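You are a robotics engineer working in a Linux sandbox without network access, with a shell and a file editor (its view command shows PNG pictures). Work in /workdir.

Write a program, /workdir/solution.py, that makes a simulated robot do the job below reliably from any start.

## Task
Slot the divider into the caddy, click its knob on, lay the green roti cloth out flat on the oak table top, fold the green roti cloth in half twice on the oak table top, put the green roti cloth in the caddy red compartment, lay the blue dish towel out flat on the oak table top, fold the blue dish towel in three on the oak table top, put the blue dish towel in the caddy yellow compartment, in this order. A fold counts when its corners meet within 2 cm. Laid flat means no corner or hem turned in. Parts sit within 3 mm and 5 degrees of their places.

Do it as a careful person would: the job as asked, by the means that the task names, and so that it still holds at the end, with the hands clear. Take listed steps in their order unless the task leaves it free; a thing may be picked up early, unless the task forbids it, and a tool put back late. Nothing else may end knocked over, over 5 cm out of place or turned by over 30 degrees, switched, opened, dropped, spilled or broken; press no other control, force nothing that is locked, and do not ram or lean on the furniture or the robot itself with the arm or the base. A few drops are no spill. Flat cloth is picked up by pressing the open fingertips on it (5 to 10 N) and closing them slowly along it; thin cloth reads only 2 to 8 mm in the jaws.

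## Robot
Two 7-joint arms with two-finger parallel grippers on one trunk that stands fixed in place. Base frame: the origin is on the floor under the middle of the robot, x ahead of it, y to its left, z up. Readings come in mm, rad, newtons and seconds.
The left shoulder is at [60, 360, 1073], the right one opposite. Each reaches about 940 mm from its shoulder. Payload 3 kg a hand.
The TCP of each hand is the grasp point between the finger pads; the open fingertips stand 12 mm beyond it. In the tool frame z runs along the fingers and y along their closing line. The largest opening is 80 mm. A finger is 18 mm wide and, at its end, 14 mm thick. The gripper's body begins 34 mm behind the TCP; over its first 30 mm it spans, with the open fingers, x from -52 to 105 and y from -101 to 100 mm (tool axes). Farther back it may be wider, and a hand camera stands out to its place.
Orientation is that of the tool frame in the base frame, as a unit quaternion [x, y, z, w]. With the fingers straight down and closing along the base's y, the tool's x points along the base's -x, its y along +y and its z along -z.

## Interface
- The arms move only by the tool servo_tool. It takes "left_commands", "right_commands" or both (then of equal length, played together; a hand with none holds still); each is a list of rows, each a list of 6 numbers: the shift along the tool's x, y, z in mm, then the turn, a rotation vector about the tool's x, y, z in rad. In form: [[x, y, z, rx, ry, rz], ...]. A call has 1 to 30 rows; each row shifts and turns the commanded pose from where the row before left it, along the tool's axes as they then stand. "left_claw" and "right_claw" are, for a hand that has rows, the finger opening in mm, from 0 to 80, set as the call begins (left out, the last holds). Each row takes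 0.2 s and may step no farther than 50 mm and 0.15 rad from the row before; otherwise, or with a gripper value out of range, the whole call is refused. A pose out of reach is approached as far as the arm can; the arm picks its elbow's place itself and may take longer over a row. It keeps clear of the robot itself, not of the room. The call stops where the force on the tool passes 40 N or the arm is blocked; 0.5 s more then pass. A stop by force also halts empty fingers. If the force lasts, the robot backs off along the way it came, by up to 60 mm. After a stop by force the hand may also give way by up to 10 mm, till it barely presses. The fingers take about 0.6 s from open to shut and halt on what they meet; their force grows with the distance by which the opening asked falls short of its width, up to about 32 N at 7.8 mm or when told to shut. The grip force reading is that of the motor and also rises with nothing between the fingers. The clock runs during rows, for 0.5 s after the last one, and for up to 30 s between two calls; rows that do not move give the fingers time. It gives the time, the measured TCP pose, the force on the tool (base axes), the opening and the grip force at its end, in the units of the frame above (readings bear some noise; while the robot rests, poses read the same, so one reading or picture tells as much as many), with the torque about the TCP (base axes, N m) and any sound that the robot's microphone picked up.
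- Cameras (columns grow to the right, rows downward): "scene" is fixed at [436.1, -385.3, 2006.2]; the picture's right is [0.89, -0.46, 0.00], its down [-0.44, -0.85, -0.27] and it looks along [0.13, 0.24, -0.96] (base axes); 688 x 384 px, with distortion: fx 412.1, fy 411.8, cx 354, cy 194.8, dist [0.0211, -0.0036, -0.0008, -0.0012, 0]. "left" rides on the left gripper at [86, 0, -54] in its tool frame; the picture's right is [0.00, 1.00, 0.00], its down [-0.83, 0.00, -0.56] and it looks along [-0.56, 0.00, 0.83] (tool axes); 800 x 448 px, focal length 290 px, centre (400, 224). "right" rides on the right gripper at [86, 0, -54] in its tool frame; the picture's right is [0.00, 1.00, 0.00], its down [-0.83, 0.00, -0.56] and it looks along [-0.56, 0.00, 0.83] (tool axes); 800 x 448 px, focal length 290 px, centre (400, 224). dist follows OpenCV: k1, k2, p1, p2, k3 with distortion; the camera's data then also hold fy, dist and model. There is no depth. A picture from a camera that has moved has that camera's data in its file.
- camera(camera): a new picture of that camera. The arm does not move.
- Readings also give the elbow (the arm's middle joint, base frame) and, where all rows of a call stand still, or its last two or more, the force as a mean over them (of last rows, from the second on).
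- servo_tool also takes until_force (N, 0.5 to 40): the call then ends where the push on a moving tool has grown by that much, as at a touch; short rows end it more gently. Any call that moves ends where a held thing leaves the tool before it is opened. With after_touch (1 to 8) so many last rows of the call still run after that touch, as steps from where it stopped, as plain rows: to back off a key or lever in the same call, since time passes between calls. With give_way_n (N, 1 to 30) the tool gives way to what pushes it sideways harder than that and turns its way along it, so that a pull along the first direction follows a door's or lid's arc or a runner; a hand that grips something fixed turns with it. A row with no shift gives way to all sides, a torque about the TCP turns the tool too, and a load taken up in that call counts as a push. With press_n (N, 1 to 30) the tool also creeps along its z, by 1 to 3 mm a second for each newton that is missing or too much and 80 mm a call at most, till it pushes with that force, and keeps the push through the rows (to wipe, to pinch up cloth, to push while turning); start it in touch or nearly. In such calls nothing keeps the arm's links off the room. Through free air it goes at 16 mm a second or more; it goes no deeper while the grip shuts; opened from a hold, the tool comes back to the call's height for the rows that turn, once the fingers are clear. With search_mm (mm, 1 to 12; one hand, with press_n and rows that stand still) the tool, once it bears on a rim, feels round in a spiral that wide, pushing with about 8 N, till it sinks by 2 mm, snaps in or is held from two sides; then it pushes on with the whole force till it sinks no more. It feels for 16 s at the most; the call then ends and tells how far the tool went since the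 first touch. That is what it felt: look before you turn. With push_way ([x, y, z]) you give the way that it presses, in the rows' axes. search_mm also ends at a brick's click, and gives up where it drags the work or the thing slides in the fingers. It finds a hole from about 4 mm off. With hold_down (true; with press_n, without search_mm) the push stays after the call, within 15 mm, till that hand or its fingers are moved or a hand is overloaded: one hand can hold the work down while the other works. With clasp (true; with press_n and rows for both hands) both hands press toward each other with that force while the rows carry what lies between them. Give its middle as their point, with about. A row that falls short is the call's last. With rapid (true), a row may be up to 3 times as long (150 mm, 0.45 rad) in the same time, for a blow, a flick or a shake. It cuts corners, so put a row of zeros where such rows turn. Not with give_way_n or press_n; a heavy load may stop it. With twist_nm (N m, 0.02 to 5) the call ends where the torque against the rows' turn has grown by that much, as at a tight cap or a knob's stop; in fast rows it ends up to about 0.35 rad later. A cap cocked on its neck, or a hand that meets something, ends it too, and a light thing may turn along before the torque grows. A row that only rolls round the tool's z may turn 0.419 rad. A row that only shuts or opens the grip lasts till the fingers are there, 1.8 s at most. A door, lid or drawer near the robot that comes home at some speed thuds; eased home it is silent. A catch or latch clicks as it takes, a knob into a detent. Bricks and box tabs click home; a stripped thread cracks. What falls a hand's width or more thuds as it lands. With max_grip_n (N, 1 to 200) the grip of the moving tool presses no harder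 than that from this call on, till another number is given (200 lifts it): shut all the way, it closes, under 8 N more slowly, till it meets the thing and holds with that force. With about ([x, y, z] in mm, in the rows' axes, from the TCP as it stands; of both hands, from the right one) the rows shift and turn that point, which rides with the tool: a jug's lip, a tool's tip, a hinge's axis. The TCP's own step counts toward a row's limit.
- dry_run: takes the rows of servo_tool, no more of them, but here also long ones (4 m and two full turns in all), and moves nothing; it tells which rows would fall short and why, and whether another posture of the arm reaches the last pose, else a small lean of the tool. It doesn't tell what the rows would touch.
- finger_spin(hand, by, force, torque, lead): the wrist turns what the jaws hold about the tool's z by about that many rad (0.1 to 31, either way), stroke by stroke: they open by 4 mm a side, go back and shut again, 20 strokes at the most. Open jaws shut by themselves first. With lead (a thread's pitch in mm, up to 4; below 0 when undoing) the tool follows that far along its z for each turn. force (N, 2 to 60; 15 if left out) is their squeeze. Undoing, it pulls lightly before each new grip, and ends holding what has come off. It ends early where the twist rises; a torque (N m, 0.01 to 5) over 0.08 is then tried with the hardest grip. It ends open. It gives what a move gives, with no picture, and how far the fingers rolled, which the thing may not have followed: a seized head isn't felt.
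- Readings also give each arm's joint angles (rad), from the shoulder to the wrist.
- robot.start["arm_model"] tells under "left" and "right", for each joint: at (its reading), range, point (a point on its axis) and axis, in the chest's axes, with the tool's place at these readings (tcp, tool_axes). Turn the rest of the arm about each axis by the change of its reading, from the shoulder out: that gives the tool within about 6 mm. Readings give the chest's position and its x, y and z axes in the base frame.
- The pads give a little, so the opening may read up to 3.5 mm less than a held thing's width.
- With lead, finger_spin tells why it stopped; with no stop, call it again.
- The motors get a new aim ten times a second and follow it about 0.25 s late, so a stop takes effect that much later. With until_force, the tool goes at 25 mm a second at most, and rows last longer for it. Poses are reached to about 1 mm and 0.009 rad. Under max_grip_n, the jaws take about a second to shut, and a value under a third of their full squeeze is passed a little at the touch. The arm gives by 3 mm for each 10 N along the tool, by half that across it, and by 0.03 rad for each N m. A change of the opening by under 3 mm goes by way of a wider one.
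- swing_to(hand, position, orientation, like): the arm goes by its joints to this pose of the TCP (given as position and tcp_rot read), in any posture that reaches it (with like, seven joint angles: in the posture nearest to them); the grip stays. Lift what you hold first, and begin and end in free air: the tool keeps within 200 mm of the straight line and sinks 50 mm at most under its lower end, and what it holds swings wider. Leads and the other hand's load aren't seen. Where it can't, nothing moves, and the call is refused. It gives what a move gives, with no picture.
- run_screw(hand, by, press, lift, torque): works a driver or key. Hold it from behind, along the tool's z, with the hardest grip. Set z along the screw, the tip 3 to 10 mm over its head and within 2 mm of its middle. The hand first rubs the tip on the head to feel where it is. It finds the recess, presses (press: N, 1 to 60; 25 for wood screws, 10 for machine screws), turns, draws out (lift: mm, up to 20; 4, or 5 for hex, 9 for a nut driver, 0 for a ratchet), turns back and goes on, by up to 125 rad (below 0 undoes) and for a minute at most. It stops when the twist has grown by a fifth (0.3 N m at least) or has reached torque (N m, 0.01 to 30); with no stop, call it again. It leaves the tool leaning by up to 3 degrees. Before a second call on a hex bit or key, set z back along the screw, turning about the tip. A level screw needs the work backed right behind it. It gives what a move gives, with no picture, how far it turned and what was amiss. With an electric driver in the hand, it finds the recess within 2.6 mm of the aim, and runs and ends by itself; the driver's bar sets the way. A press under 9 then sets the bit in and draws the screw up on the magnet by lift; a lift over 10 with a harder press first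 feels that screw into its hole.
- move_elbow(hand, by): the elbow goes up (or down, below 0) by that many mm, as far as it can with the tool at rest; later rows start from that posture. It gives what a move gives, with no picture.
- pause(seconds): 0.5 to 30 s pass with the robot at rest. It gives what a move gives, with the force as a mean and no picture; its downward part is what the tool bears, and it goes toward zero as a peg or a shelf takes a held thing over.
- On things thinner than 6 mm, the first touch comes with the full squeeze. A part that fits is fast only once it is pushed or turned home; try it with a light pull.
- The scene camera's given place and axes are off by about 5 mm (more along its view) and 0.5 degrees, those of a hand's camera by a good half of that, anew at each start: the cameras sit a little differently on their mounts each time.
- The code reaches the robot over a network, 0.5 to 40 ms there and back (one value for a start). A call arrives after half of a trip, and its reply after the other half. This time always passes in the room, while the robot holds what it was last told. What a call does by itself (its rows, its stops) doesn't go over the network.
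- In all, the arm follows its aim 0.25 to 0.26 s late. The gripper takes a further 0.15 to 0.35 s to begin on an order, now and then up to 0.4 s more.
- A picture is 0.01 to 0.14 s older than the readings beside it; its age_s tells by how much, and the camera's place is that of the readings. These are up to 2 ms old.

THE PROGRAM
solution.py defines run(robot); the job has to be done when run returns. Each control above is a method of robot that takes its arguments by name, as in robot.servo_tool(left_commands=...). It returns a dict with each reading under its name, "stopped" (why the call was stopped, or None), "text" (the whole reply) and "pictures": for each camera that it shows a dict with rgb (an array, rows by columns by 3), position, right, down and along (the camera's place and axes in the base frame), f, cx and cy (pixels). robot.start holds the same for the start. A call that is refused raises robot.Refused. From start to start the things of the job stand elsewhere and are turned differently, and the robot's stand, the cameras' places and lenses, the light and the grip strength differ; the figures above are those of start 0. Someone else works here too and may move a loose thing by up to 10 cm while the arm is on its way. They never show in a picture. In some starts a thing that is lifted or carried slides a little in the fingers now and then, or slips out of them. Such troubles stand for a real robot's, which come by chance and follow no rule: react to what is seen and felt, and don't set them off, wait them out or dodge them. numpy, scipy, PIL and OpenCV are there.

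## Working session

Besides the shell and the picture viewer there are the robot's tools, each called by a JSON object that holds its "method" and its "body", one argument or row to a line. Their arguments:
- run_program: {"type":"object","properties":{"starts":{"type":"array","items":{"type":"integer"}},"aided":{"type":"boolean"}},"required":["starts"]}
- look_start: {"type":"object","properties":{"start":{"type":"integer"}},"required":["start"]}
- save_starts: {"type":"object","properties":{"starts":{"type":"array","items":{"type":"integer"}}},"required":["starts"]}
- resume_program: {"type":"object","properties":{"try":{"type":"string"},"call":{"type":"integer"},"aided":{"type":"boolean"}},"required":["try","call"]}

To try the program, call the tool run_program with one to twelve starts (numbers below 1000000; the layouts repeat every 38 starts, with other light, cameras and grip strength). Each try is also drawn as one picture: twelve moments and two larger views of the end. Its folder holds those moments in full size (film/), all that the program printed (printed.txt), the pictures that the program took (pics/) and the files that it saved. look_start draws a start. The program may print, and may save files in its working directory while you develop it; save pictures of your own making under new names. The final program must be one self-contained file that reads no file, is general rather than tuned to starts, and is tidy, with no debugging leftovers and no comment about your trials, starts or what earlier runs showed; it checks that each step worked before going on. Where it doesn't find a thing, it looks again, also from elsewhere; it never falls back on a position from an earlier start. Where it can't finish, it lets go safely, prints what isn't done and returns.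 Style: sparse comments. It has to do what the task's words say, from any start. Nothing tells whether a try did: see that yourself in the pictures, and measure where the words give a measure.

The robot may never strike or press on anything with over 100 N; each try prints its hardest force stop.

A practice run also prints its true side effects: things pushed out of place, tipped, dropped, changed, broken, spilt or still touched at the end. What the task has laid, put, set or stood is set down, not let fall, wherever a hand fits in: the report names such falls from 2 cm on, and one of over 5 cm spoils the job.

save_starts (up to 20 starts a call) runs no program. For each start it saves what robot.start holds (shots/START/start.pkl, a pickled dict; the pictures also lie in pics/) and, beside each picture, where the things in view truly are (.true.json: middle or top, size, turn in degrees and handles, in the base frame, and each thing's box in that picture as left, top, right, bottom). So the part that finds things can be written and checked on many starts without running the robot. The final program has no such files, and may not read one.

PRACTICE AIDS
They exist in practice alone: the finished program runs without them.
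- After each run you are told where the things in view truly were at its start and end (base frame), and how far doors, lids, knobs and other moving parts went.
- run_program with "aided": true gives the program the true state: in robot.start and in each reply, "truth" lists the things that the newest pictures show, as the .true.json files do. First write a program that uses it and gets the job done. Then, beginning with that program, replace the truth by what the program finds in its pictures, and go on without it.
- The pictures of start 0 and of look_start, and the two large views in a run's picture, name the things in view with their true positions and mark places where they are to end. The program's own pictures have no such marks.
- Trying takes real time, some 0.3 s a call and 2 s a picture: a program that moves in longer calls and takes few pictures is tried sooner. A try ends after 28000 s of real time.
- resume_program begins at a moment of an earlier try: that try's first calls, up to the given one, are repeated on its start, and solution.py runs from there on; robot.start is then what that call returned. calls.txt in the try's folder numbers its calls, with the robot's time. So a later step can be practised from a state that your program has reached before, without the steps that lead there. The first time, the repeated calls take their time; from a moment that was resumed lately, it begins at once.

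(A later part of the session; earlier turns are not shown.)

```bash
cd /workdir; cat dev/p0_core.py dev/p1_sheet.py
```

```text
import itertools
import math
from functools import partial

import cv2
import numpy as np
from scipy import ndimage, optimize
from scipy.spatial.transform import Rotation as Rot

HANDS = ('left', 'right')
OTHER = {'left': 'right', 'right': 'left'}
SIDE = {'left': 1, 'right': -1}
UP = np.array([0.0, 0.0, 1.0])
DOWN = np.diag([-1.0, 1.0, -1.0])
CAMERA_AT = np.array([86.0, 0.0, -54.0])
TIP = 12.0
TOP = 730.0
STRETCH = 708.0


class Trouble(Exception):
    pass


def vec(*a):
    return np.array(a, float)


def at(p, z):
    return vec(p[0], p[1], z)


def norm(v):
    return float(np.linalg.norm(v))


def unit(v):
    return np.asarray(v, float) / (norm(v) + 1e-12)


def heading(v):
    return math.atan2(v[1], v[0])


def way(a):
    return vec(math.cos(a), math.sin(a))


def perp(v):
    return vec(-v[1], v[0])


def wrap(a, period=2 * math.pi):
    return (a + period / 2) % period - period / 2


def turn(axis, angle):
    return Rot.from_rotvec(unit(axis) * angle).as_matrix()


def tool(yaw=0.0, lean=0.0, toward=None):
    """Fingers down, camera looking toward yaw; the fingers then lean to that heading or to `toward`."""
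    t = yaw if toward is None else toward
    return turn(vec(math.sin(t), -math.cos(t), 0), lean) @ turn(UP, yaw) @ DOWN


def yaw_of(R):
    M = R @ DOWN
    return math.atan2(M[1, 0] - M[0, 1], M[0, 0] + M[1, 1])


def disc(r):
    return cv2.getStructuringElement(cv2.MORPH_ELLIPSE, (2 * int(r) + 1,) * 2)


def morph(mask, op, r):
    return cv2.morphologyEx(mask.astype(np.uint8), op, disc(r)) > 0


def blur(img, sigma):
    return cv2.GaussianBlur(img.astype(np.float32), (0, 0), sigma)


class View:
    """A hand camera's picture, with the camera's pose corrected by its mount error."""

    def __init__(self, pic, tcp, width, mount):
        self.rgb = pic['rgb']
        self.f, self.centre = pic['f'], vec(pic['cx'], pic['cy']) - 0.5
        self.told = np.array(pic['position'], float), np.array([pic['right'], pic['down'], pic['along']], float).T
        self.tcp, self.width = tcp, width
        self.remount(mount)

    def remount(self, mount):
        p, A = self.told
        self.origin, self.axes = p + A @ mount[:3], A @ Rot.from_rotvec(mount[3:6]).as_matrix()

    def project(self, P):
        c = (np.asarray(P, float) - self.origin) @ self.axes
        return np.where(c[..., 2:] > 5, self.centre + self.f * c[..., :2] / np.maximum(c[..., 2:], 5), -1e4)

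    def ray(self, uv):
        q = (np.asarray(uv, float) - self.centre) / self.f
        return np.concatenate([q, np.ones_like(q[..., :1])], -1) @ self.axes.T

    def hit(self, uv, z):
        d = self.ray(uv)
        return self.origin + d * (z - self.origin[2]) / np.minimum(d[..., 2:], -1e-3)

    def clear(self, uv):
        """Pixels inside the picture that the fingers do not cover."""
        h, w = self.rgb.shape[:2]
        u, v = uv[..., 0], uv[..., 1]
        side = np.abs(u - self.centre[0])
        free = (v < 290) | (side < 1.35 * self.width - 18) | (side > 1.5 * self.width + 62 + 0.9 * (v - 290))
        return free & (u > 1) & (u < w - 2) & (v > 1) & (v < h - 2)

    def plan(self, lo, hi, z, cell=1.0):
        """The picture laid on the level z: columns run along x from lo, rows along y."""
        X, Y = np.meshgrid(np.arange(lo[0], hi[0], cell), np.arange(lo[1], hi[1], cell))
        uv = self.project(np.dstack([X, Y, np.full_like(X, z)])).astype(np.float32)
        return cv2.remap(self.rgb, uv, None, cv2.INTER_LINEAR), self.clear(uv)


class Arms:
    def __init__(self, robot):
        self.robot = robot
        self.read = robot.start
        self.aim = {h: self.pose(h) for h in HANDS}
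        self.mount = {h: np.zeros(6) for h in HANDS}
        chest = np.array(robot.start['chest position'], float)
        self.shoulder = {h: chest + robot.start['arm_model'][h]['point'][0] for h in HANDS}

    def pose(self, h):
        return np.array(self.read[h + '_position'], float), Rot.from_quat(self.read[h + '_tcp_rot']).as_matrix()

    def width(self, h):
        return self.read[h + '_width']

    def force(self, h):
        return np.array(self.read.get(h + '_mean force', self.read[h + '_ft_force']), float)

    def wrist(self, h, p, R):
        back = p - 207 * R[:, 2]
        out = back - self.shoulder[h]
        return back - 88 * unit(out - R[:, 2] * (out @ R[:, 2]))

    def spare(self, h, p, R):
        """How much reach is left at this pose."""
        d = norm(self.wrist(h, p, R) - self.shoulder[h])
        return min(STRETCH - d, d - 235)

    def roll(self, h, p, R):
        """The last joint's turn away from the middle of its range."""
        return wrap(yaw_of(R) - heading(p - self.shoulder[h]) + SIDE[h] * 0.785)

    def radius(self, h, p):
        return norm(p[:2] - self.shoulder[h][:2])

    def line(self, h, a, b, step=48.0, rows=1):
        (p, R), (q, S) = a, b
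        swing = wrap(heading(q - self.shoulder[h]) - heading(p - self.shoulder[h]))
        spin = self.roll(h, q, S) - self.roll(h, p, R) + swing
        leans = [Rot.from_matrix(M @ (turn(UP, yaw_of(M)) @ DOWN).T).as_rotvec() for M in (R, S)]
        n = max(rows, math.ceil(max(norm(q - p) / step, math.hypot(spin, norm(leans[1] - leans[0])) / 0.135)))
        return [(p + (q - p) * t, Rot.from_rotvec(leans[0] * (1 - t) + leans[1] * t).as_matrix()
                 @ turn(UP, yaw_of(R) + spin * t) @ DOWN) for t in np.arange(1, n + 1) / n]

    def route(self, stops, step=48.0):
        """Row-by-row poses through stops, each a dict of hand: pose; the hands keep pace."""
        now = {h: self.aim[h] for stop in stops for h in stop}
        paths = {h: [] for h in now}
        for stop in filter(None, stops):
            goal = {**now, **stop}
            n = max(len(self.line(h, now[h], goal[h], step)) for h in now)
            for h in now:
                paths[h] += self.line(h, now[h], goal[h], step, n)
            now = goal
        return paths

    def rows(self, h, path):
        out = []
        for (p, R), (q, S) in zip([self.aim[h]] + path, path):
            out.append([float(v) for v in np.r_[R.T @ (q - p), Rot.from_matrix(R.T @ S).as_rotvec()]])
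        return out

    def play(self, paths, claw=None, **options):
        """Run the paths; True if they were run to their end."""
        for k in range(0, len(next(iter(paths.values()))), 30):
            args = dict(options)
            for h, path in paths.items():
                args[h + '_commands'] = self.rows(h, path[k:k + 30])
                opening = claw.get(h) if isinstance(claw, dict) else claw
                if opening is not None and k == 0:
                    args[h + '_claw'] = float(opening)
            try:
                self.read = self.robot.servo_tool(**args)
            except self.robot.Refused as reason:
                raise Trouble(str(reason)) from reason
            done = not self.read['stopped'] and 'out of reach' not in self.read['text']
            for h, path in paths.items():
                exact = done and 'press_n' not in options
                p, R = path[k:k + 30][-1]
                q, S = self.pose(h)
                self.aim[h] = (p if exact else q), (R if exact or Rot.from_matrix(R.T @ S).magnitude() < 0.025 else S)
            if not done:
                say(self, 'ended')  #dbg
                return False
        return True

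    def move(self, *stops, step=48.0, **options):
        if not self.play(self.route(stops, step), **options):
            raise Trouble(self.read['stopped'] or 'a pose was out of reach')

    def feel(self, stop, newtons, step=10.0):
        """Move toward stop until something pushes back; True if it did."""
        return not self.play(self.route([stop], step), until_force=newtons) and bool(self.read['stopped'])

    def corrected(self, h, pose):
        """The pose to ask for so that the hand, with its present error, gets to this one."""
        (p, R), (q, S) = self.aim[h], self.pose(h)
        return pose[0] + p - q, R @ S.T @ pose[1]

    def steer(self, h, pose, newtons):
        return self.feel({h: self.corrected(h, pose)}, newtons, 5.0)

    def can(self, *stops):
        paths = self.route(stops, 120.0)
        every = -(-len(next(iter(paths.values()))) // 30)
        args = {h + '_commands': self.rows(h, path[::-every][::-1]) for h, path in paths.items()}
        try:
            return 'fall short' not in self.robot.dry_run(**args)['text']
        except self.robot.Refused:
            return False

    def rise(self, height=125):
        return {h: (at(p, max(TOP + height, p[2])), R) for h, (p, R) in self.aim.items()}

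    def shifted(self, hands, by):
        return {h: (self.aim[h][0] + by, self.aim[h][1]) for h in hands}

    def hold(self, hands, rows=1, **options):
        return self.play({h: [self.aim[h]] * rows for h in hands}, **options)

    def stretched(self, h, p, R, most=0.35):
        """The pose, leaning outward as far as the reach calls for."""
        axis = np.cross(p - self.shoulder[h], UP)
        for lean in np.arange(0, most + 0.01, 0.025):
            S = turn(axis, lean) @ R
            if self.spare(h, p, S) > 6:
                break
        return p, S

    def nearer(self, h, p, R):
        """The pose, drawn toward the middle of the hand's reach as far as need be."""
        home = self.shoulder[h] + vec(500, 0, 0)
        while self.spare(h, p, R) < 12 and norm((home - p)[:2]) > 20:
            p = p + at(10 * unit((home - p)[:2]), 0)
        return p, R

    def untwist(self, h, p, R):
        """Swing to a pose in the plain elbow-up posture."""
        like = [-SIDE[h] * heading(p - self.shoulder[h]), 0.1, 0.0, 2.1, 0.0, 0.95, SIDE[h] * self.roll(h, p, R) - 0.785]
        try:
            self.read = self.robot.swing_to(hand=h, position=p.tolist(), orientation=Rot.from_matrix(R).as_quat().tolist(), like=like)
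            self.aim[h] = self.pose(h)
        except self.robot.Refused:
            print('REFUSED', end=' ')  #dbg
            self.play(self.route([{h: (p, R)}]))
        say(self, 'untwist')  #dbg

    def relax(self):
        """Undo a twist that has crept into an upper arm."""
        for h in HANDS:
            if abs(self.read[h + '_joint angles'][2]) > 1.1:
                print('relax', end=' ')  #dbg
                self.untwist(h, *self.aim[h])

    def look(self, h):
        reply = self.robot.camera(camera=h)
        self.truth = reply.get('truth')  #dbg
        view = View(reply['pictures'][h], self.pose(h), self.width(h), self.mount[h])
        keep(view, h)  #dbg
        return view


class Corner:
    """A tip of a cloth's outline; `square` tells how much it looks like a corner of the weave."""

    def __init__(self, sheet, k):
        n = len(sheet.rim)
        sides = [(k + d * np.arange(8, 30)) % n for d in (-1, 1)]
        self.k, self.point = k, sheet.rim[k]
        self.ways = [d * unit(sheet.along[s].mean(0)) for d, s in zip((-1, 1), sides)]
        angle = math.acos(np.clip(-self.ways[0] @ self.ways[1], -1, 1))
        skew = np.mean([sheet.skew[s].mean() for s in sides])
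        blunt = max(0.0, angle - sheet.bend[k])
        self.square = math.exp(-((angle - math.pi / 2) / 0.45) ** 2 - (skew / 0.28) ** 2 - (blunt / 0.4) ** 2)
        self.inward = unit(sheet.rim[(k + 20) % n] + sheet.rim[k - 20] - 2 * self.point)


class Sheet:
    """The outline of a cloth on the table, counterclockwise in steps of 1 mm, with its hems and corners."""

    def __init__(self, view, colour, lo, hi, z, fence=None):
        self.lo, self.colour = np.array(lo, float), colour
        self.img, seen = view.plan(lo, hi, z)
        warm, red, _ = against_oak(self.img, seen)
        dyes = {'green': (red < -0.42) & (warm - red > -0.12), 'blue': (warm < -0.85) & (warm - red < -0.35)}
        dyes = {k: morph(m & seen, cv2.MORPH_OPEN, 1) for k, m in dyes.items()}
        gap = {k: ndimage.distance_transform_edt(~m) if m.any() else np.full(m.shape, 999.0) for k, m in dyes.items()}
        mask = seen & (warm < -0.2) & (gap[colour] < 24) & (gap[colour] <= np.minimum(*gap.values()))
        if fence is not None:
            mask &= cv2.fillConvexPoly(np.zeros(mask.shape, np.uint8), np.int32(fence - self.lo), 1) > 0
        mask = ndimage.binary_fill_holes(morph(morph(mask, cv2.MORPH_CLOSE, 2), cv2.MORPH_OPEN, 2))
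        labels, n = ndimage.label(mask)
        self.mask = labels == 1 + np.argmax(np.bincount(labels.ravel())[1:]) if n else mask
        self.area = int(self.mask.sum())
        if self.area < 1500:
            self.area = 0
            return
        self.whole = not (morph(self.mask, cv2.MORPH_DILATE, 3) & ~seen).any()
        self.middle = self.lo + ndimage.center_of_mass(self.mask)[::-1]
        self.ink = blur(red if colour == 'green' else warm, 1.0)
        self.trace()
        peak = np.abs(self.bend) >= ndimage.maximum_filter1d(np.abs(self.bend), 25, mode='wrap')
        self.kinks = np.flatnonzero(peak & (np.abs(self.bend) > 0.62))
        self.corners = [Corner(self, k) for k in self.kinks if self.bend[k] > 0.85]
        self.hems = self.find_hems()

    def sample(self, img, points):
        return ndimage.map_coordinates(img, np.moveaxis((points - self.lo)[..., ::-1], -1, 0), order=1)

    def trace(self):
        c = max(cv2.findContours(self.mask.astype(np.uint8), cv2.RETR_EXTERNAL, cv2.CHAIN_APPROX_NONE)[0], key=len)[::-1, 0]
        c = ndimage.gaussian_filter1d(c.astype(float), 1.5, axis=0, mode='wrap')
        c = np.vstack([c, c[:1]])
        s = np.r_[0, np.cumsum(np.linalg.norm(np.diff(c, axis=0), axis=1))]
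        c = self.rim = self.lo + np.stack([np.interp(np.arange(0, s[-1]), s, c[:, k]) for k in (0, 1)], 1)
        back, ahead = c - np.roll(c, 14, 0), np.roll(c, -14, 0) - c
        self.bend = wrap(np.arctan2(ahead[:, 1], ahead[:, 0]) - np.arctan2(back[:, 1], back[:, 0]))
        t = np.roll(c, -6, 0) - np.roll(c, 6, 0)
        self.along = t / (np.linalg.norm(t, axis=1, keepdims=True) + 1e-9)
        self.inward = np.stack([-self.along[:, 1], self.along[:, 0]], 1)
        g = cv2.Sobel(self.ink, cv2.CV_32F, 1, 0) + 1j * cv2.Sobel(self.ink, cv2.CV_32F, 0, 1)
        weave = np.abs(g) ** 2 * morph(self.mask, cv2.MORPH_ERODE, 5) * np.exp(4j * np.angle(g))
        re, im = (self.sample(blur(a, 8 if self.colour == 'green' else 12), c + 8 * self.inward) for a in (weave.real, weave.imag))
        self.skew = np.abs(wrap(np.arctan2(im, re) / 4 - np.arctan2(t[:, 1], t[:, 0]), math.pi / 2))
        stripes = g ** 2 * morph(self.mask, cv2.MORPH_ERODE, 5)
        re, im = (self.sample(blur(a, 14), c + 14 * self.inward) for a in (stripes.real, stripes.imag))
        self.lengthwise = np.cos(np.arctan2(im, re) - 2 * np.arctan2(t[:, 1], t[:, 0])) < 0

    def find_hems(self):
        """Stretches of the outline that run with the weave, as first index and length."""
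        n = len(self.rim)
        good = ndimage.median_filter(self.skew, 25, mode='wrap') < 0.24
        for c in self.corners:
            for d in (-1, 1):
                if good[(c.k + 14 * d) % n]:
                    good[(c.k + d * np.arange(15)) % n] = True
        good[self.kinks] = False
        first = int(np.argmin(good))
        labels, _ = ndimage.label(np.roll(good, -first))
        return [((s.start + first - 1) % n, s.stop - s.start + 1) for s, in ndimage.find_objects(labels) if s.stop - s.start > 50]

    def square_at(self, k):
        return max([c.square for c in self.corners if abs(wrap(c.k - k, len(self.rim))) < 8], default=0.0)

    def box(self):
        """The four corners of the least rectangle round the outline, counterclockwise from the near right one."""
        b = cv2.boxPoints(cv2.minAreaRect((self.rim - self.lo).astype(np.float32))) + self.lo
        b = np.array(sorted(b, key=lambda p: heading(p - b.mean(0))))
        return np.roll(b, -np.argmax([unit(d) @ way(-0.2) for d in np.roll(b, -1, 0) - b]), 0)

    def quad(self):
        """Corners where the outline's four sides would meet, and by how much each side falls in at most."""
        b = self.box()
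        marks = [int(np.argmin(np.linalg.norm(self.rim - p, axis=1))) for p in b]
        sides = [self.rim[(i + np.arange((j - i) % len(self.rim) + 1)) % len(self.rim)] for i, j in zip(marks, np.roll(marks, -1))]
        if min(map(len, sides)) < 30:
            return b, np.full(4, 99.0)
        lines = [cv2.fitLine(np.float32(side[8:-8]), cv2.DIST_L1, 0, 0.01, 0.01).ravel() for side in sides]
        normals = [perp(l[:2]) * np.sign(perp(l[:2]) @ (self.middle - l[2:])) for l in lines]
        if min(abs(perp(normals[k - 1]) @ normals[k]) for k in range(4)) < 0.5:
            return b, np.full(4, 99.0)
        q = np.array([np.linalg.solve([normals[k - 1], normals[k]], [normals[k - 1] @ lines[k - 1][2:], normals[k] @ lines[k][2:]]) for k in range(4)])
        return q, np.array([((side - l[2:]) @ n).max() for side, l, n in zip(sides, lines, normals)])

    def stagger(self, corner):
        """How far apart the tips of several plies show round this corner of the outline."""
        hull, tips = np.sort(cv2.convexHull(np.float32(self.rim), returnPoints=False).ravel()), []
        for i, j in zip(hull, np.roll(hull, -1)):
            part = np.roll(self.rim, -i, 0)[:(j - i) % len(self.rim) + 1]
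            ends = part[[0, -1]]
            if np.linalg.norm(ends - corner, axis=1).max() < 55 and ((part - ends[0]) @ perp(unit(ends[1] - ends[0]))).max() > 3:
                tips += list(ends)
        return max([norm(a - b) for a in tips for b in tips], default=0.0)
```

```bash
cd /workdir; cat dev/p3_cloth.py
```

```text
SIZE = {'green': (290.0, 290.0), 'blue': (253.0, 382.0)}
PACKET = {'green': (145.0, 145.0), 'blue': (127.0, 253.0)}
BAY = {'green': (WALL - HALF[1], SLOT - BOARD[1]), 'blue': (SLOT + BOARD[1], HALF[1] - WALL)}
INNER, OUTER = 385.0, 785.0
ASIDE = {'left': (vec(500, 540, 980), tool(-0.9)), 'right': (vec(330, -760, 980), tool(-0.3))}
GENTLY, DEEP = 1.0, 26
SLOWLY = (4, 4, 6, 8, 10, 10, 10)
LIFTS, TRIES, PATIENCE = 30, 8, 1900


def sides_of(q):
    return np.linalg.norm(q - np.roll(q, -1, 0), axis=1)


def crease(q, side, share, inset):
    """Two points on the line that cuts this side of a quadrangle, and the opposite one, at that share."""
    q = np.roll(q, -side, 0)
    a, b = q[0] + share * (q[1] - q[0]), q[3] + share * (q[2] - q[3])
    inset = min(inset, (norm(b - a) - 116) / 2)
    return [a + inset * unit(b - a), b - inset * unit(b - a)]


def splay_for(angle, span):
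    """How far two hands lean apart so that one arm clears the other."""
    return 0.17 * np.clip((abs(math.cos(angle)) - 0.35) / 0.3, 0, 1) * (span < 310)


def over(xy, height):
    return at(xy, TOP + TIP + height)


def above(grips, height):
    return {h: (over(p, height), R) for h, (p, R) in grips.items()}


class Frame:
    """A place on the table for a cloth: u runs away from the robot, v to the left."""

    def __init__(self, centre, angle):
        self.centre, self.u = np.array(centre, float), way(angle)
        self.v = perp(self.u)

    def point(self, along, across):
        return self.centre + along * self.u + across * self.v


class Linen:
    """Finding a cloth and laying it out flat."""
    colour = None

    def __init__(self, bench):
        self.bench, self.arms, self.table = bench, bench.arms, bench.table
        self.edge, self.border = self.table[0] - TABLE[0] + 10, self.table[1] - 10
        if bench.holder:
            end = bench.holder[0] + 110 * lengthways(bench.holder)
            self.border = max(self.border, end[1] + 35 if end[0] < 830 else -math.inf)
        self.last = self.table + vec(-60, 290)
        self.trail = vec(0, 0)

    def recover(self):
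        """Set down whatever is held, and bring both arms back to their plain posture."""
        a = self.arms
        held = [h for h in HANDS if GENTLY + 0.2 < a.width(h) < 15]
        if held:
            drop = min(a.aim[h][0][2] for h in held) - TOP - 35
            a.play(a.route([a.shifted(held, -UP * max(drop - 75, 0))], 30))
            a.feel(a.shifted(held, -UP * np.clip(drop, 1, 75)), 5)
        a.hold(HANDS, 2, claw=60)
        a.play(a.route([a.rise()]))
        for h in HANDS:
            a.play(a.route([{h: (at(a.aim[h][0], TOP + 250), a.aim[h][1])}]))
            a.untwist(h, *PARK[h])

    def look_down(self, h, xy, height, yaw=0.0):
        a = self.arms
        a.move(a.rise(), {h: a.nearer(h, *eye(at(xy - 15 * way(yaw), TOP + height), tool(yaw, -0.35))), OTHER[h]: PARK[OTHER[h]]}, claw=80)
        a.relax()
        return a.look(h)

    def survey(self, height=430):
        """The cloth's outline from above, from elsewhere if it is not wholly in sight."""
        xy, seen = self.last, []
        elsewhere = [self.table + p for p in ((-150, 300), (-150, -300), (100, 250), (100, -300))]
        while len(seen) < 3:
            view = self.look_down('left' if xy[1] > self.table[1] - 80 else 'right', xy, height + 40 * len(seen))
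            lo, hi = np.maximum(self.table - TABLE + 10, xy - 420), np.minimum(self.table + TABLE - 10, xy + 420)
            s = Sheet(view, self.colour, lo, hi, TOP + 2)
            if s.area:
                seen.append(s)
                xy = s.middle
                if s.whole:
                    break
            elif elsewhere:
                xy = elsewhere.pop(0)
            else:
                raise Trouble('it is not in sight')
        self.last = s.middle
        return s

    def touch(self, grips, opening):
        a = self.arms
        a.move(a.rise(), above(grips, 110), above(grips, 60), claw=opening)
        a.move(above(grips, 40), above(grips, 24))
        a.feel(above(grips, 5), 5)

    def press(self, hands, newtons, level=False):
        """Bear down; with level, rock each hand till its two fingertips share the load."""
        a, rock = self.arms, dict.fromkeys(hands, 0.0)
        for _ in range(5):
            a.play({h: [(a.aim[h][0], turn(a.aim[h][1][:, 0], rock[h]) @ a.aim[h][1])] * 4 for h in hands}, press_n=newtons)
            bias = {h: 2000 * a.aim[h][1][:, 0] @ a.read[h + '_moment'] / (newtons * (a.width(h) + 14)) * level for h in hands}
            rock = {h: b * (0.008 + 0.008 * min(abs(b), 1)) for h, b in bias.items()}
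            log('rock', *[np.r_[a.force(h)[2], 100 * bias[h]] for h in hands])  #dbg
            if all(a.force(h)[2] > 0.6 * newtons and abs(bias[h]) < 0.3 for h in hands):
                return

    def pinch(self, grips, opening, steps=(), still=(0, 0), thinnest=(0.2, 0.2), thickest=26, lead=0):
        """Press on the cloth and close, first by small steps, in which the finger toward `still` stays put.
        With lead, the left hand first closes that far alone, so that a ridge runs out to the right one.
        True if each hand has a fold of cloth that is not wedged; else the fingers smooth it out again."""
        a = self.arms
        self.touch(grips, opening)
        self.press(grips, 8, level=bool(steps))
        if lead:
            a.move(a.shifted(['right'], 12 * UP))
            for closed in (lead / 4, lead / 2, lead):
                a.hold(['left'], claw=opening - closed, press_n=8)
            a.feel(a.shifted(['right'], -12 * UP), 5)
            self.press(grips, 8, level=True)
        if len(steps) == 5: wide_spy(self, 'seed')  #dbg
        for step, closed in zip(steps, np.cumsum(steps)):
            claw = {h: opening - closed for h in grips if h == 'right' or closed > lead}
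            a.play(a.route([a.shifted(grips, at(still, 0) * step / 2)]), claw=claw, press_n=8)
        for _ in range(2):
            if a.hold(grips, 3, claw=GENTLY, press_n=8):
                break
        say(a, 'pinch')  #dbg
        log('widths', opening, [a.width(h) for h in grips])  #dbg
        if getattr(self, 'peek', 0): jaws(self, grips); print('w', *[a.width(h) for h in grips], end=' ')  #dbg
        if all(GENTLY + least < a.width(h) < thickest for h, least in zip(HANDS, thinnest) if h in grips):
            return True
        print('MISS', end=' ')  #dbg
        a.hold(grips, 4, claw=opening, press_n=6)
        return False

    def usable(self, h, p, R, opening=40):
        a, q = self.arms, over(p, 3)
        fingers = [vec(x, side * (opening / 2 + y), TIP) for x in (-9, 9) for y in (0, 14) for side in (-1, 1)] + [vec(0, y, TIP) for y in (-10, 0, 10)]
        return (a.spare(h, q, R) > 2 and a.radius(h, q) > 340 and abs(a.roll(h, q, R)) < 2.75 and p[0] > self.edge + 8
                and self.bench.room(q + np.vstack([HAND, fingers]) @ R.T + self.on_floor(p) * 6 * UP, hollow=True) > 1)

    def on_floor(self, p):
        caddy = self.bench.caddy
        return (abs((at(p, 0) - caddy[0]) @ caddy[1])[:2] < HALF).all()

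    def grip(self, h, p, yaw, splay=0.0):
        """A pose for a pinch at p, leaning about the closing line if reach or the caddy call for it."""
        for lean in (splay, 0, -0.15, 0.15, -0.3, 0.3, -0.45):
            if self.usable(h, p, tool(yaw, lean)):
                return p, tool(yaw, lean)

    def pair(self, points, ways):
        """Share two grips out between the hands; each camera looks along its way."""
        for hands in (HANDS, HANDS[::-1]):
            gap = (points[0] - points[1]) * SIDE[hands[0]]
            if gap[1] > -40 and norm(gap) > 130 + 60 * unit(gap)[0] ** 2:
                grips = {h: self.grip(h, p, heading(d), splay_for(heading(gap), norm(gap))) for h, p, d in zip(hands, points, ways)}
                if all(grips.values()):
                    return grips

    def options(self, s, inset):
        """Ways to lift the cloth by two points: score, grips, the way into the cloth, its length that way, kind."""
        n, (short, long) = len(s.rim), SIZE[s.colour]
        edge = lambda k: s.rim[k % n] + inset * s.inward[k % n]
        margin = lambda span: int(np.clip(span / 2 - 101, 17, 38))
        sides = lambda k, m: (long, short) if s.lengthwise[(k + np.arange(m)) % n].mean() > 0.5 else (short, long)
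        for k0, m in s.hems:
            i, j = (k0 + margin(m)) % n, (k0 + m - margin(m)) % n
            grips = self.pair([edge(i), edge(j)], [s.along[(i + 5) % n], -s.along[j - 5]])
            if grips:
                body, (full, hang) = perp(unit(s.rim[j] - s.rim[i])), sides(k0, m)
                share = min(m / full, 1.0)
                score = 230 + 370 * share + 150 * share * (s.square_at(k0) + s.square_at(k0 + m)) - 50 * body @ self.trail
                yield score, grips, body, hang, 'hem'
        for c in s.corners:
            for d in s.corners:
                u, gap = unit(d.point - c.point), norm(d.point - c.point)
                if c.square * d.square > 0.07 and c.ways[1] @ u > 0.8 and d.ways[0] @ u < -0.8:
                    full, hang = sides(c.k, (d.k - c.k) % n)
                    grips = -60 < gap - full < 15 and self.pair([edge(c.k + margin(gap)), edge(d.k - margin(gap))], [c.ways[1], d.ways[0]])
                    if grips:
                        yield 330 + 500 * math.sqrt(c.square * d.square) - 50 * perp(u) @ self.trail, grips, perp(u), hang, 'hem'
        for c, d in itertools.permutations(s.corners, 2):
            u, gap = unit(d.point - c.point), norm(d.point - c.point)
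            for sense, hem in zip((-1, 1), c.ways):
                full, hang = sides(c.k + min(0, 40 * sense), 40)
                if c.square > 0.15 and hem @ u > 0.85 and 0.6 < gap / full < 1.04:
                    grips = self.pair([edge(c.k + sense * 22), d.point + (inset + DEEP) * d.inward], [hem, d.inward])
                    if grips:
                        yield 330 + 200 * math.sqrt(c.square) + 100 * gap / full * (hem @ u) ** 4, grips, sense * perp(u), hang, 'next'
        for k0, m in s.hems:
            for end, d in ((k0, 1), (k0 + m, -1)):
                k = (end + d * min(m - 14, 110)) % n
                for c in s.corners:
                    p, q = edge(k), c.point + (inset + DEEP) * c.inward
                    reach = norm(c.point - s.rim[end % n])
                    grips = norm(q - p) > 200 and self.pair([p, q], [s.along[k] * np.sign(s.along[k] @ (q - p)), c.inward])
                    if grips:
                        body = perp(unit(q - p)) * np.sign(perp(q - p) @ s.inward[k])
                        score = 170 * s.square_at(end) + 100 * c.square + min(m, 124) + 0.5 * min(reach, 380) - max(reach - 390, 0)
                        yield score, grips, body, 0.45 * (short + long), 'skew'

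    def place(self, length, width):
        """Where a cloth of this size lies best within reach of both hands."""
        def room(f):
            gaps = [f.point(-length / 2, -width / 2)[0] - self.edge - 5]
            for h in HANDS:
                for end in (-1, 1):
                    r = self.arms.radius(h, f.point(end * (length / 2 - 10), SIDE[h] * (width / 2 - 18)))
                    gaps += [r - INNER, OUTER - r]
            return min(gaps + [25]) - 20 * abs(heading(f.u) + 0.1) - abs(f.centre[0] - 590) / 50
        return max((Frame((x, self.border + (width * math.cos(t) + length * math.sin(t)) / 2), -t)
                    for x in range(500, 720, 10) for t in np.arange(0, 0.6, 0.05)), key=room)

    def duo(self, centre, angle, span, height, tilt=0.0, splay=0.0):
        """Both hands on a line, the left one toward angle, their fingers tilted about it."""
        splay = max(splay, splay_for(angle, span))
        turned = lambda h, t: turn(at(way(angle), 0), t) @ tool(angle + math.pi * (h == 'left'), splay)
        return {h: self.arms.stretched(h, over(centre + SIDE[h] * span / 2 * way(angle), height), turned(h, t), 0.3)
                for h, t in zip(HANDS, np.broadcast_to(tilt, 2))}

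    def sweep(self, span, stops, splay=0.0):
        """Poses for both hands through stops of centre, angle, height and tilt."""
        poses = []
        for now, stop in zip(stops, stops[1:]):
            n = int(abs(stop[1] - now[1]) / 0.13) + 1
            for t in np.arange(1, n + 1) / n:
                centre, angle, height, tilt = (x + (y - x) * t for x, y in zip(now, stop))
                poses.append(self.duo(centre, angle, span, height, tilt, splay))
        return poses

    def abreast(self, f, along, span, height, tilt=0.0):
        return self.duo(f.point(along, 0), heading(f.v), span, height, tilt, 0.15 * (span < 170))

    def within(self, f, along, span, height):
        a = self.arms
        while abs(along) > 5 and any(a.spare(h, p, R) < 5 or a.radius(h, p) < INNER - 25 - height / 5 for h, (p, R) in self.abreast(f, along, span, height).items()):
            along -= 5 * np.sign(along)
        return along

    def spread(self, grips, body, length, misses, turn_over):
        """Lift by two grips, pull taut, shake and lay down dragging, maybe other side up; None if out of reach."""
        a = self.arms
        gap = grips['left'][0] - grips['right'][0]
        span, hang, angle = norm(gap) - 10, length - 30, wrap(heading(gap) - 1.5) + 1.5
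        ahead, top = -1 if (perp(gap) @ body < 0) != turn_over else 1, hang + 45
        f = self.place(length, np.clip(span + 95, 257, SIZE[self.colour][1]))
        middle = self.within(f, -ahead * 60, span + 150, top)
        centre = grips['right'][0] + gap / 2
        lift = [above(grips, 70)] + self.sweep(span, [(centre, angle, 70, 0), (centre, angle, 130, 0), (f.point(middle, 0), heading(f.v), top, 0)], 0.15 * (span < 170))
        if not a.can(above(grips, 110), above(grips, 0), *lift):
            return None
        if not self.pinch(grips, 40 + 8 * misses):
            return False
        a.move(*lift, step=40)
        a.feel(self.abreast(f, middle, span + 150, top), 2.5)
        was = span  #dbg
        span = norm(a.pose('left')[0] - a.pose('right')[0]) - 5
        log('spread', ahead, was, span); log('w', a.width('left'), a.width('right'))  #dbg
        f = self.place(length, np.clip(span + 85, 257, SIZE[self.colour][1]))
        self.last = f.centre
        end = self.within(f, ahead * (length / 2 - 32), span, 0)
        start = self.within(f, end - ahead * (hang + 100), span, top)
        a.move(self.abreast(f, start, span, top))
        a.move(*[self.abreast(f, start + ahead * d, span, top) for d in (110, 0, 110, 0, 0, 0, 0, 0)], step=140, rapid=True)
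        graze = np.clip(abs(end - start) - hang + 35, 30, 120)
        a.move(self.abreast(f, start, span, hang + 14), self.abreast(f, start + ahead * graze, span, hang - 14),
               self.abreast(f, end - ahead * 15, span, 38, -0.2 * ahead), self.abreast(f, end, span, 25, -0.5 * ahead), step=36)
        say(a, 'laid')  #dbg
        a.hold(HANDS, 2, claw=56)
        # The rear fingers wipe the hem forward, or it may fall back onto the cloth.
        a.play(a.route([a.shifted(HANDS, at(45 * ahead * f.u, 0))], 23))
        self.trail = -ahead * f.u
        return True

    def brush(self, q, k, gap):
        """Pin the cloth behind a turned-up corner with one finger and brush it open with the other; False if out of reach."""
        a, out = self.arms, -unit(unit(q[k - 1] - q[k]) + unit(q[k - 3] - q[k]))
        pin, openings = q[k] - (2 * gap + 18) * out, np.linspace(3, min(2 * gap + 14, 80), 6)
        heel = lambda R, opening: turn(at(perp(out), 0), -1.3 / (opening + 21)) @ R
        for h, side in itertools.product(sorted(HANDS, key=lambda h: abs(a.radius(h, pin) - 570)), (1, -1)):
            grip = self.grip(h, pin + out * openings[-1] / 2, heading(out) + side * math.pi / 2)
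            start = grip and {h: (pin, heel(grip[1], 3))}
            if grip and self.usable(h, *start[h]) and a.can({OTHER[h]: PARK[OTHER[h]]}, above(start, 110), above(start, 0), above({h: grip}, 0)):
                break
        else:
            return False
        a.move(a.rise(), {OTHER[h]: PARK['right'] if h == 'left' else ASIDE['left']})
        self.touch(start, 3)
        self.press([h], 7)
        spy(self, 'brush', [h])  #dbg
        for opening in openings[1:]:
            a.play({h: [(at(pin + out * opening / 2, a.aim[h][0][2]), heel(grip[1], opening))]}, claw=opening, press_n=7)
        spy(self, 'brush', [h])  #dbg
        a.play({h: [(a.aim[h][0], turn(at(perp(out), 0), 0.01) @ grip[1])] * 4}, press_n=7)
        return True

    def holds(self, s, misses, inmost):
        """Single grips on the cloth, the best first: behind its corners and other tips, then on any part of it."""
        tips = s.corners + [Corner(s, k) for k in range(0, len(s.rim), 30) if s.bend[k] > 0.2]
        tips.sort(key=lambda c: -c.square - norm(c.point - s.middle) / 150 - (c in s.corners))
        for c in [] if inmost else tips[misses // 2:]:
            yield c.point + (14 + DEEP - 10 * (misses % 2)) * c.inward, heading(-c.inward)
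        depth = ndimage.distance_transform_edt(s.mask)[::14, ::14]
        for k in np.argsort(-depth.ravel())[misses:(depth > 8).sum()]:
            for yaw in (1.57, 0):
                yield s.lo + 14 * vec(*np.unravel_index(k, depth.shape))[::-1], yaw

    def trawl(self, s, start, end, misses=0, inmost=False):
        """Lift by one point and lay down dragging, that point first; the right hand fetches it from afar."""
        a = self.arms
        for h in HANDS if s.middle[1] > self.table[1] - 60 else ['right']:
            if h == 'right':
                start, end = vec(start[0], self.border - 20), vec(start[0], self.border + 170)
            ahead = heading(end - start)
            for p, yaw in self.holds(s, misses, inmost):
                flip = min((0, math.pi), key=lambda flip: max(abs(a.roll(h, at(q, 0), tool(y + flip))) for q, y in ((p, yaw), (start, ahead), (end, ahead))))
                grip = self.grip(h, p, yaw + flip)
                if grip:
                    break
            else:
                continue
            draw(s, 'one', [p])  #dbg
            print('one' + h[0], end=' ')  #dbg
            a.move(a.rise(), {OTHER[h]: PARK['right'] if h == 'left' else ASIDE['left']})
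            if not self.pinch({h: grip}, 34 if inmost else 42):
                return False
            hang = math.hypot(*SIZE[s.colour]) - 40
            pose = lambda xy, height: {h: a.stretched(h, over(xy, height), tool(ahead + flip), 0.35 if height < 100 else 0.6)}
            lift = [pose((2 * p + s.middle) / 3, 200)] if h == 'left' else [a.rise(), pose(p, hang + 90)]
            a.move(*lift, pose(start, hang + (40 if h == 'left' else 90)), step=40)
            a.hold([h], 2)
            a.move(pose(start, hang), pose(end + 30 * unit(start - end), 22), pose(end, 10), step=40)
            say(a, 'laid')  #dbg
            a.hold([h], 2, claw=50)
            self.trail, self.last = vec(0, 0), (start + end) / 2
            return True
        raise Trouble('it is out of reach')

    def trawl_across(self, s, misses=0, inmost=False):
        x = max(self.edge + 130, 470)
        return self.trawl(s, vec(x, self.border - 60), vec(x, self.border + (330 if self.colour == 'green' else 390)), misses, inmost)

    def fetch(self):
        """Draw the cloth out across the working place."""
        try:
            self.trawl_across(self.survey())
        except Trouble:
            self.recover()

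    def set_aside(self):
        """Move the cloth to the table's left end if it lies where another is to be worked on."""
        y = self.table[1] + TABLE[1] - 100
        for misses in range(6):
            try:
                s = self.survey()
                if not ((s.rim[:, 1] < self.border + 360) & (s.rim[:, 0] < 800)).any():
                    return
                self.trawl(s, vec(max(430, self.edge + 50), y), vec(830, y), misses, inmost=misses in (2, 4))
            except Trouble:
                self.recover()

    def flaws(self, s):
        """By how much the outline falls short of the cloth's full shape: at its worst side, and at each corner."""
        q, dents = s.quad()
        sides = sides_of(q) if sides_of(q)[0] < sides_of(q)[1] else np.roll(sides_of(q), 1)
        short = np.tile(SIZE[s.colour], 2) - sides
        blunt = np.linalg.norm(s.rim[:, None] - q, axis=2).min(0)
        print('|', s.area // 1000, end=' ')  #dbg
        if s.area > 0.85 * np.prod(SIZE[s.colour]): print('d%d g%d s%d' % (dents.max(), blunt.max(), short.max()), end=' ')  #dbg
        log('survey', s.colour, s.area, sides_of(q), dents, s.hems, [(int(c.k), round(c.square, 2)) for c in s.corners])  #dbg
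        return max(dents.max() * (dents.max() > blunt.max() + 3), short.max() - 3, (short[:2] + short[2:]).max() / 2), blunt

    def flatten(self, heap, packet=False):
        """Lift and lay the cloth again and again till all four hems and corners show; gives the corners."""
        full, best, stalls, misses, brushed, allowed = np.prod(SIZE[self.colour]), 0, 0, 0, 0, 9
        for _ in range(LIFTS):
            if self.arms.read['clock'] > PATIENCE:
                break
            try:
                s = self.survey()
                (short, blunt), q = self.flaws(s), s.quad()[0]
                flaw, crosswise = max(short, blunt.max()), sides_of(q)[1] > sides_of(q)[0] + 60
                if flaw < allowed and not crosswise:
                    draw(s, 'flat')  #dbg
                    return q
                nearly = s.area > 0.82 * full
                ear = q[blunt.argmax()] if nearly and short < 25 and allowed < blunt.max() < 50 else None
                if ear is not None and blunt.max() < 34 and blunt.sum() < brushed - 4 and self.brush(q, blunt.argmax(), blunt.max()):
                    draw(s, 'brush'); print('BRUSH', end=' ')  #dbg
                    brushed = blunt.sum()
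                    continue
                stalls, brushed = 0 if s.area > 1.06 * best else stalls + (not misses), 0 if ear is None else math.inf
                best, allowed = max(best, s.area), min(allowed + 0.6 * (flaw < 20), 13)

                def merit(option):
                    score, grips, body, length, _ = option
                    if ear is not None:
                        score += min(norm(p - ear) for p, _ in grips.values())
                    if stalls % 4 == 3:
                        return score - 200 * nearly * abs(body[0])
                    return score + length * (4 if flaw < 20 else 1.5 * nearly)
                options = sorted(self.options(s, 14 + 4 * misses), key=merit, reverse=True)
                if heap or not nearly and stalls > 1 or stalls > 7 or misses > 2:
                    options = [o for o in options if o[0] > 650 and heap and s.area > 0.55 * full]
                done = None
                for _, grips, body, length, kind in options[:5]:
                    done = self.spread(grips, body, length, misses, turn_over=ear is not None)
                    if done is not None:
                        print(kind + 'X' * int(ear is not None), end=' ')  #dbg
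                        draw(s, kind, [p for p, R in grips.values()])  #dbg
                        break
                else:
                    done, best = self.trawl_across(s, misses, heap and packet), 0
                misses, heap = 0 if done else (misses + 1) % 6, heap and not done
            except Trouble as e:
                print('TROUBLE', e, end=' ')  #dbg
                self.recover()
        raise Trouble('it would not lie flat')
```

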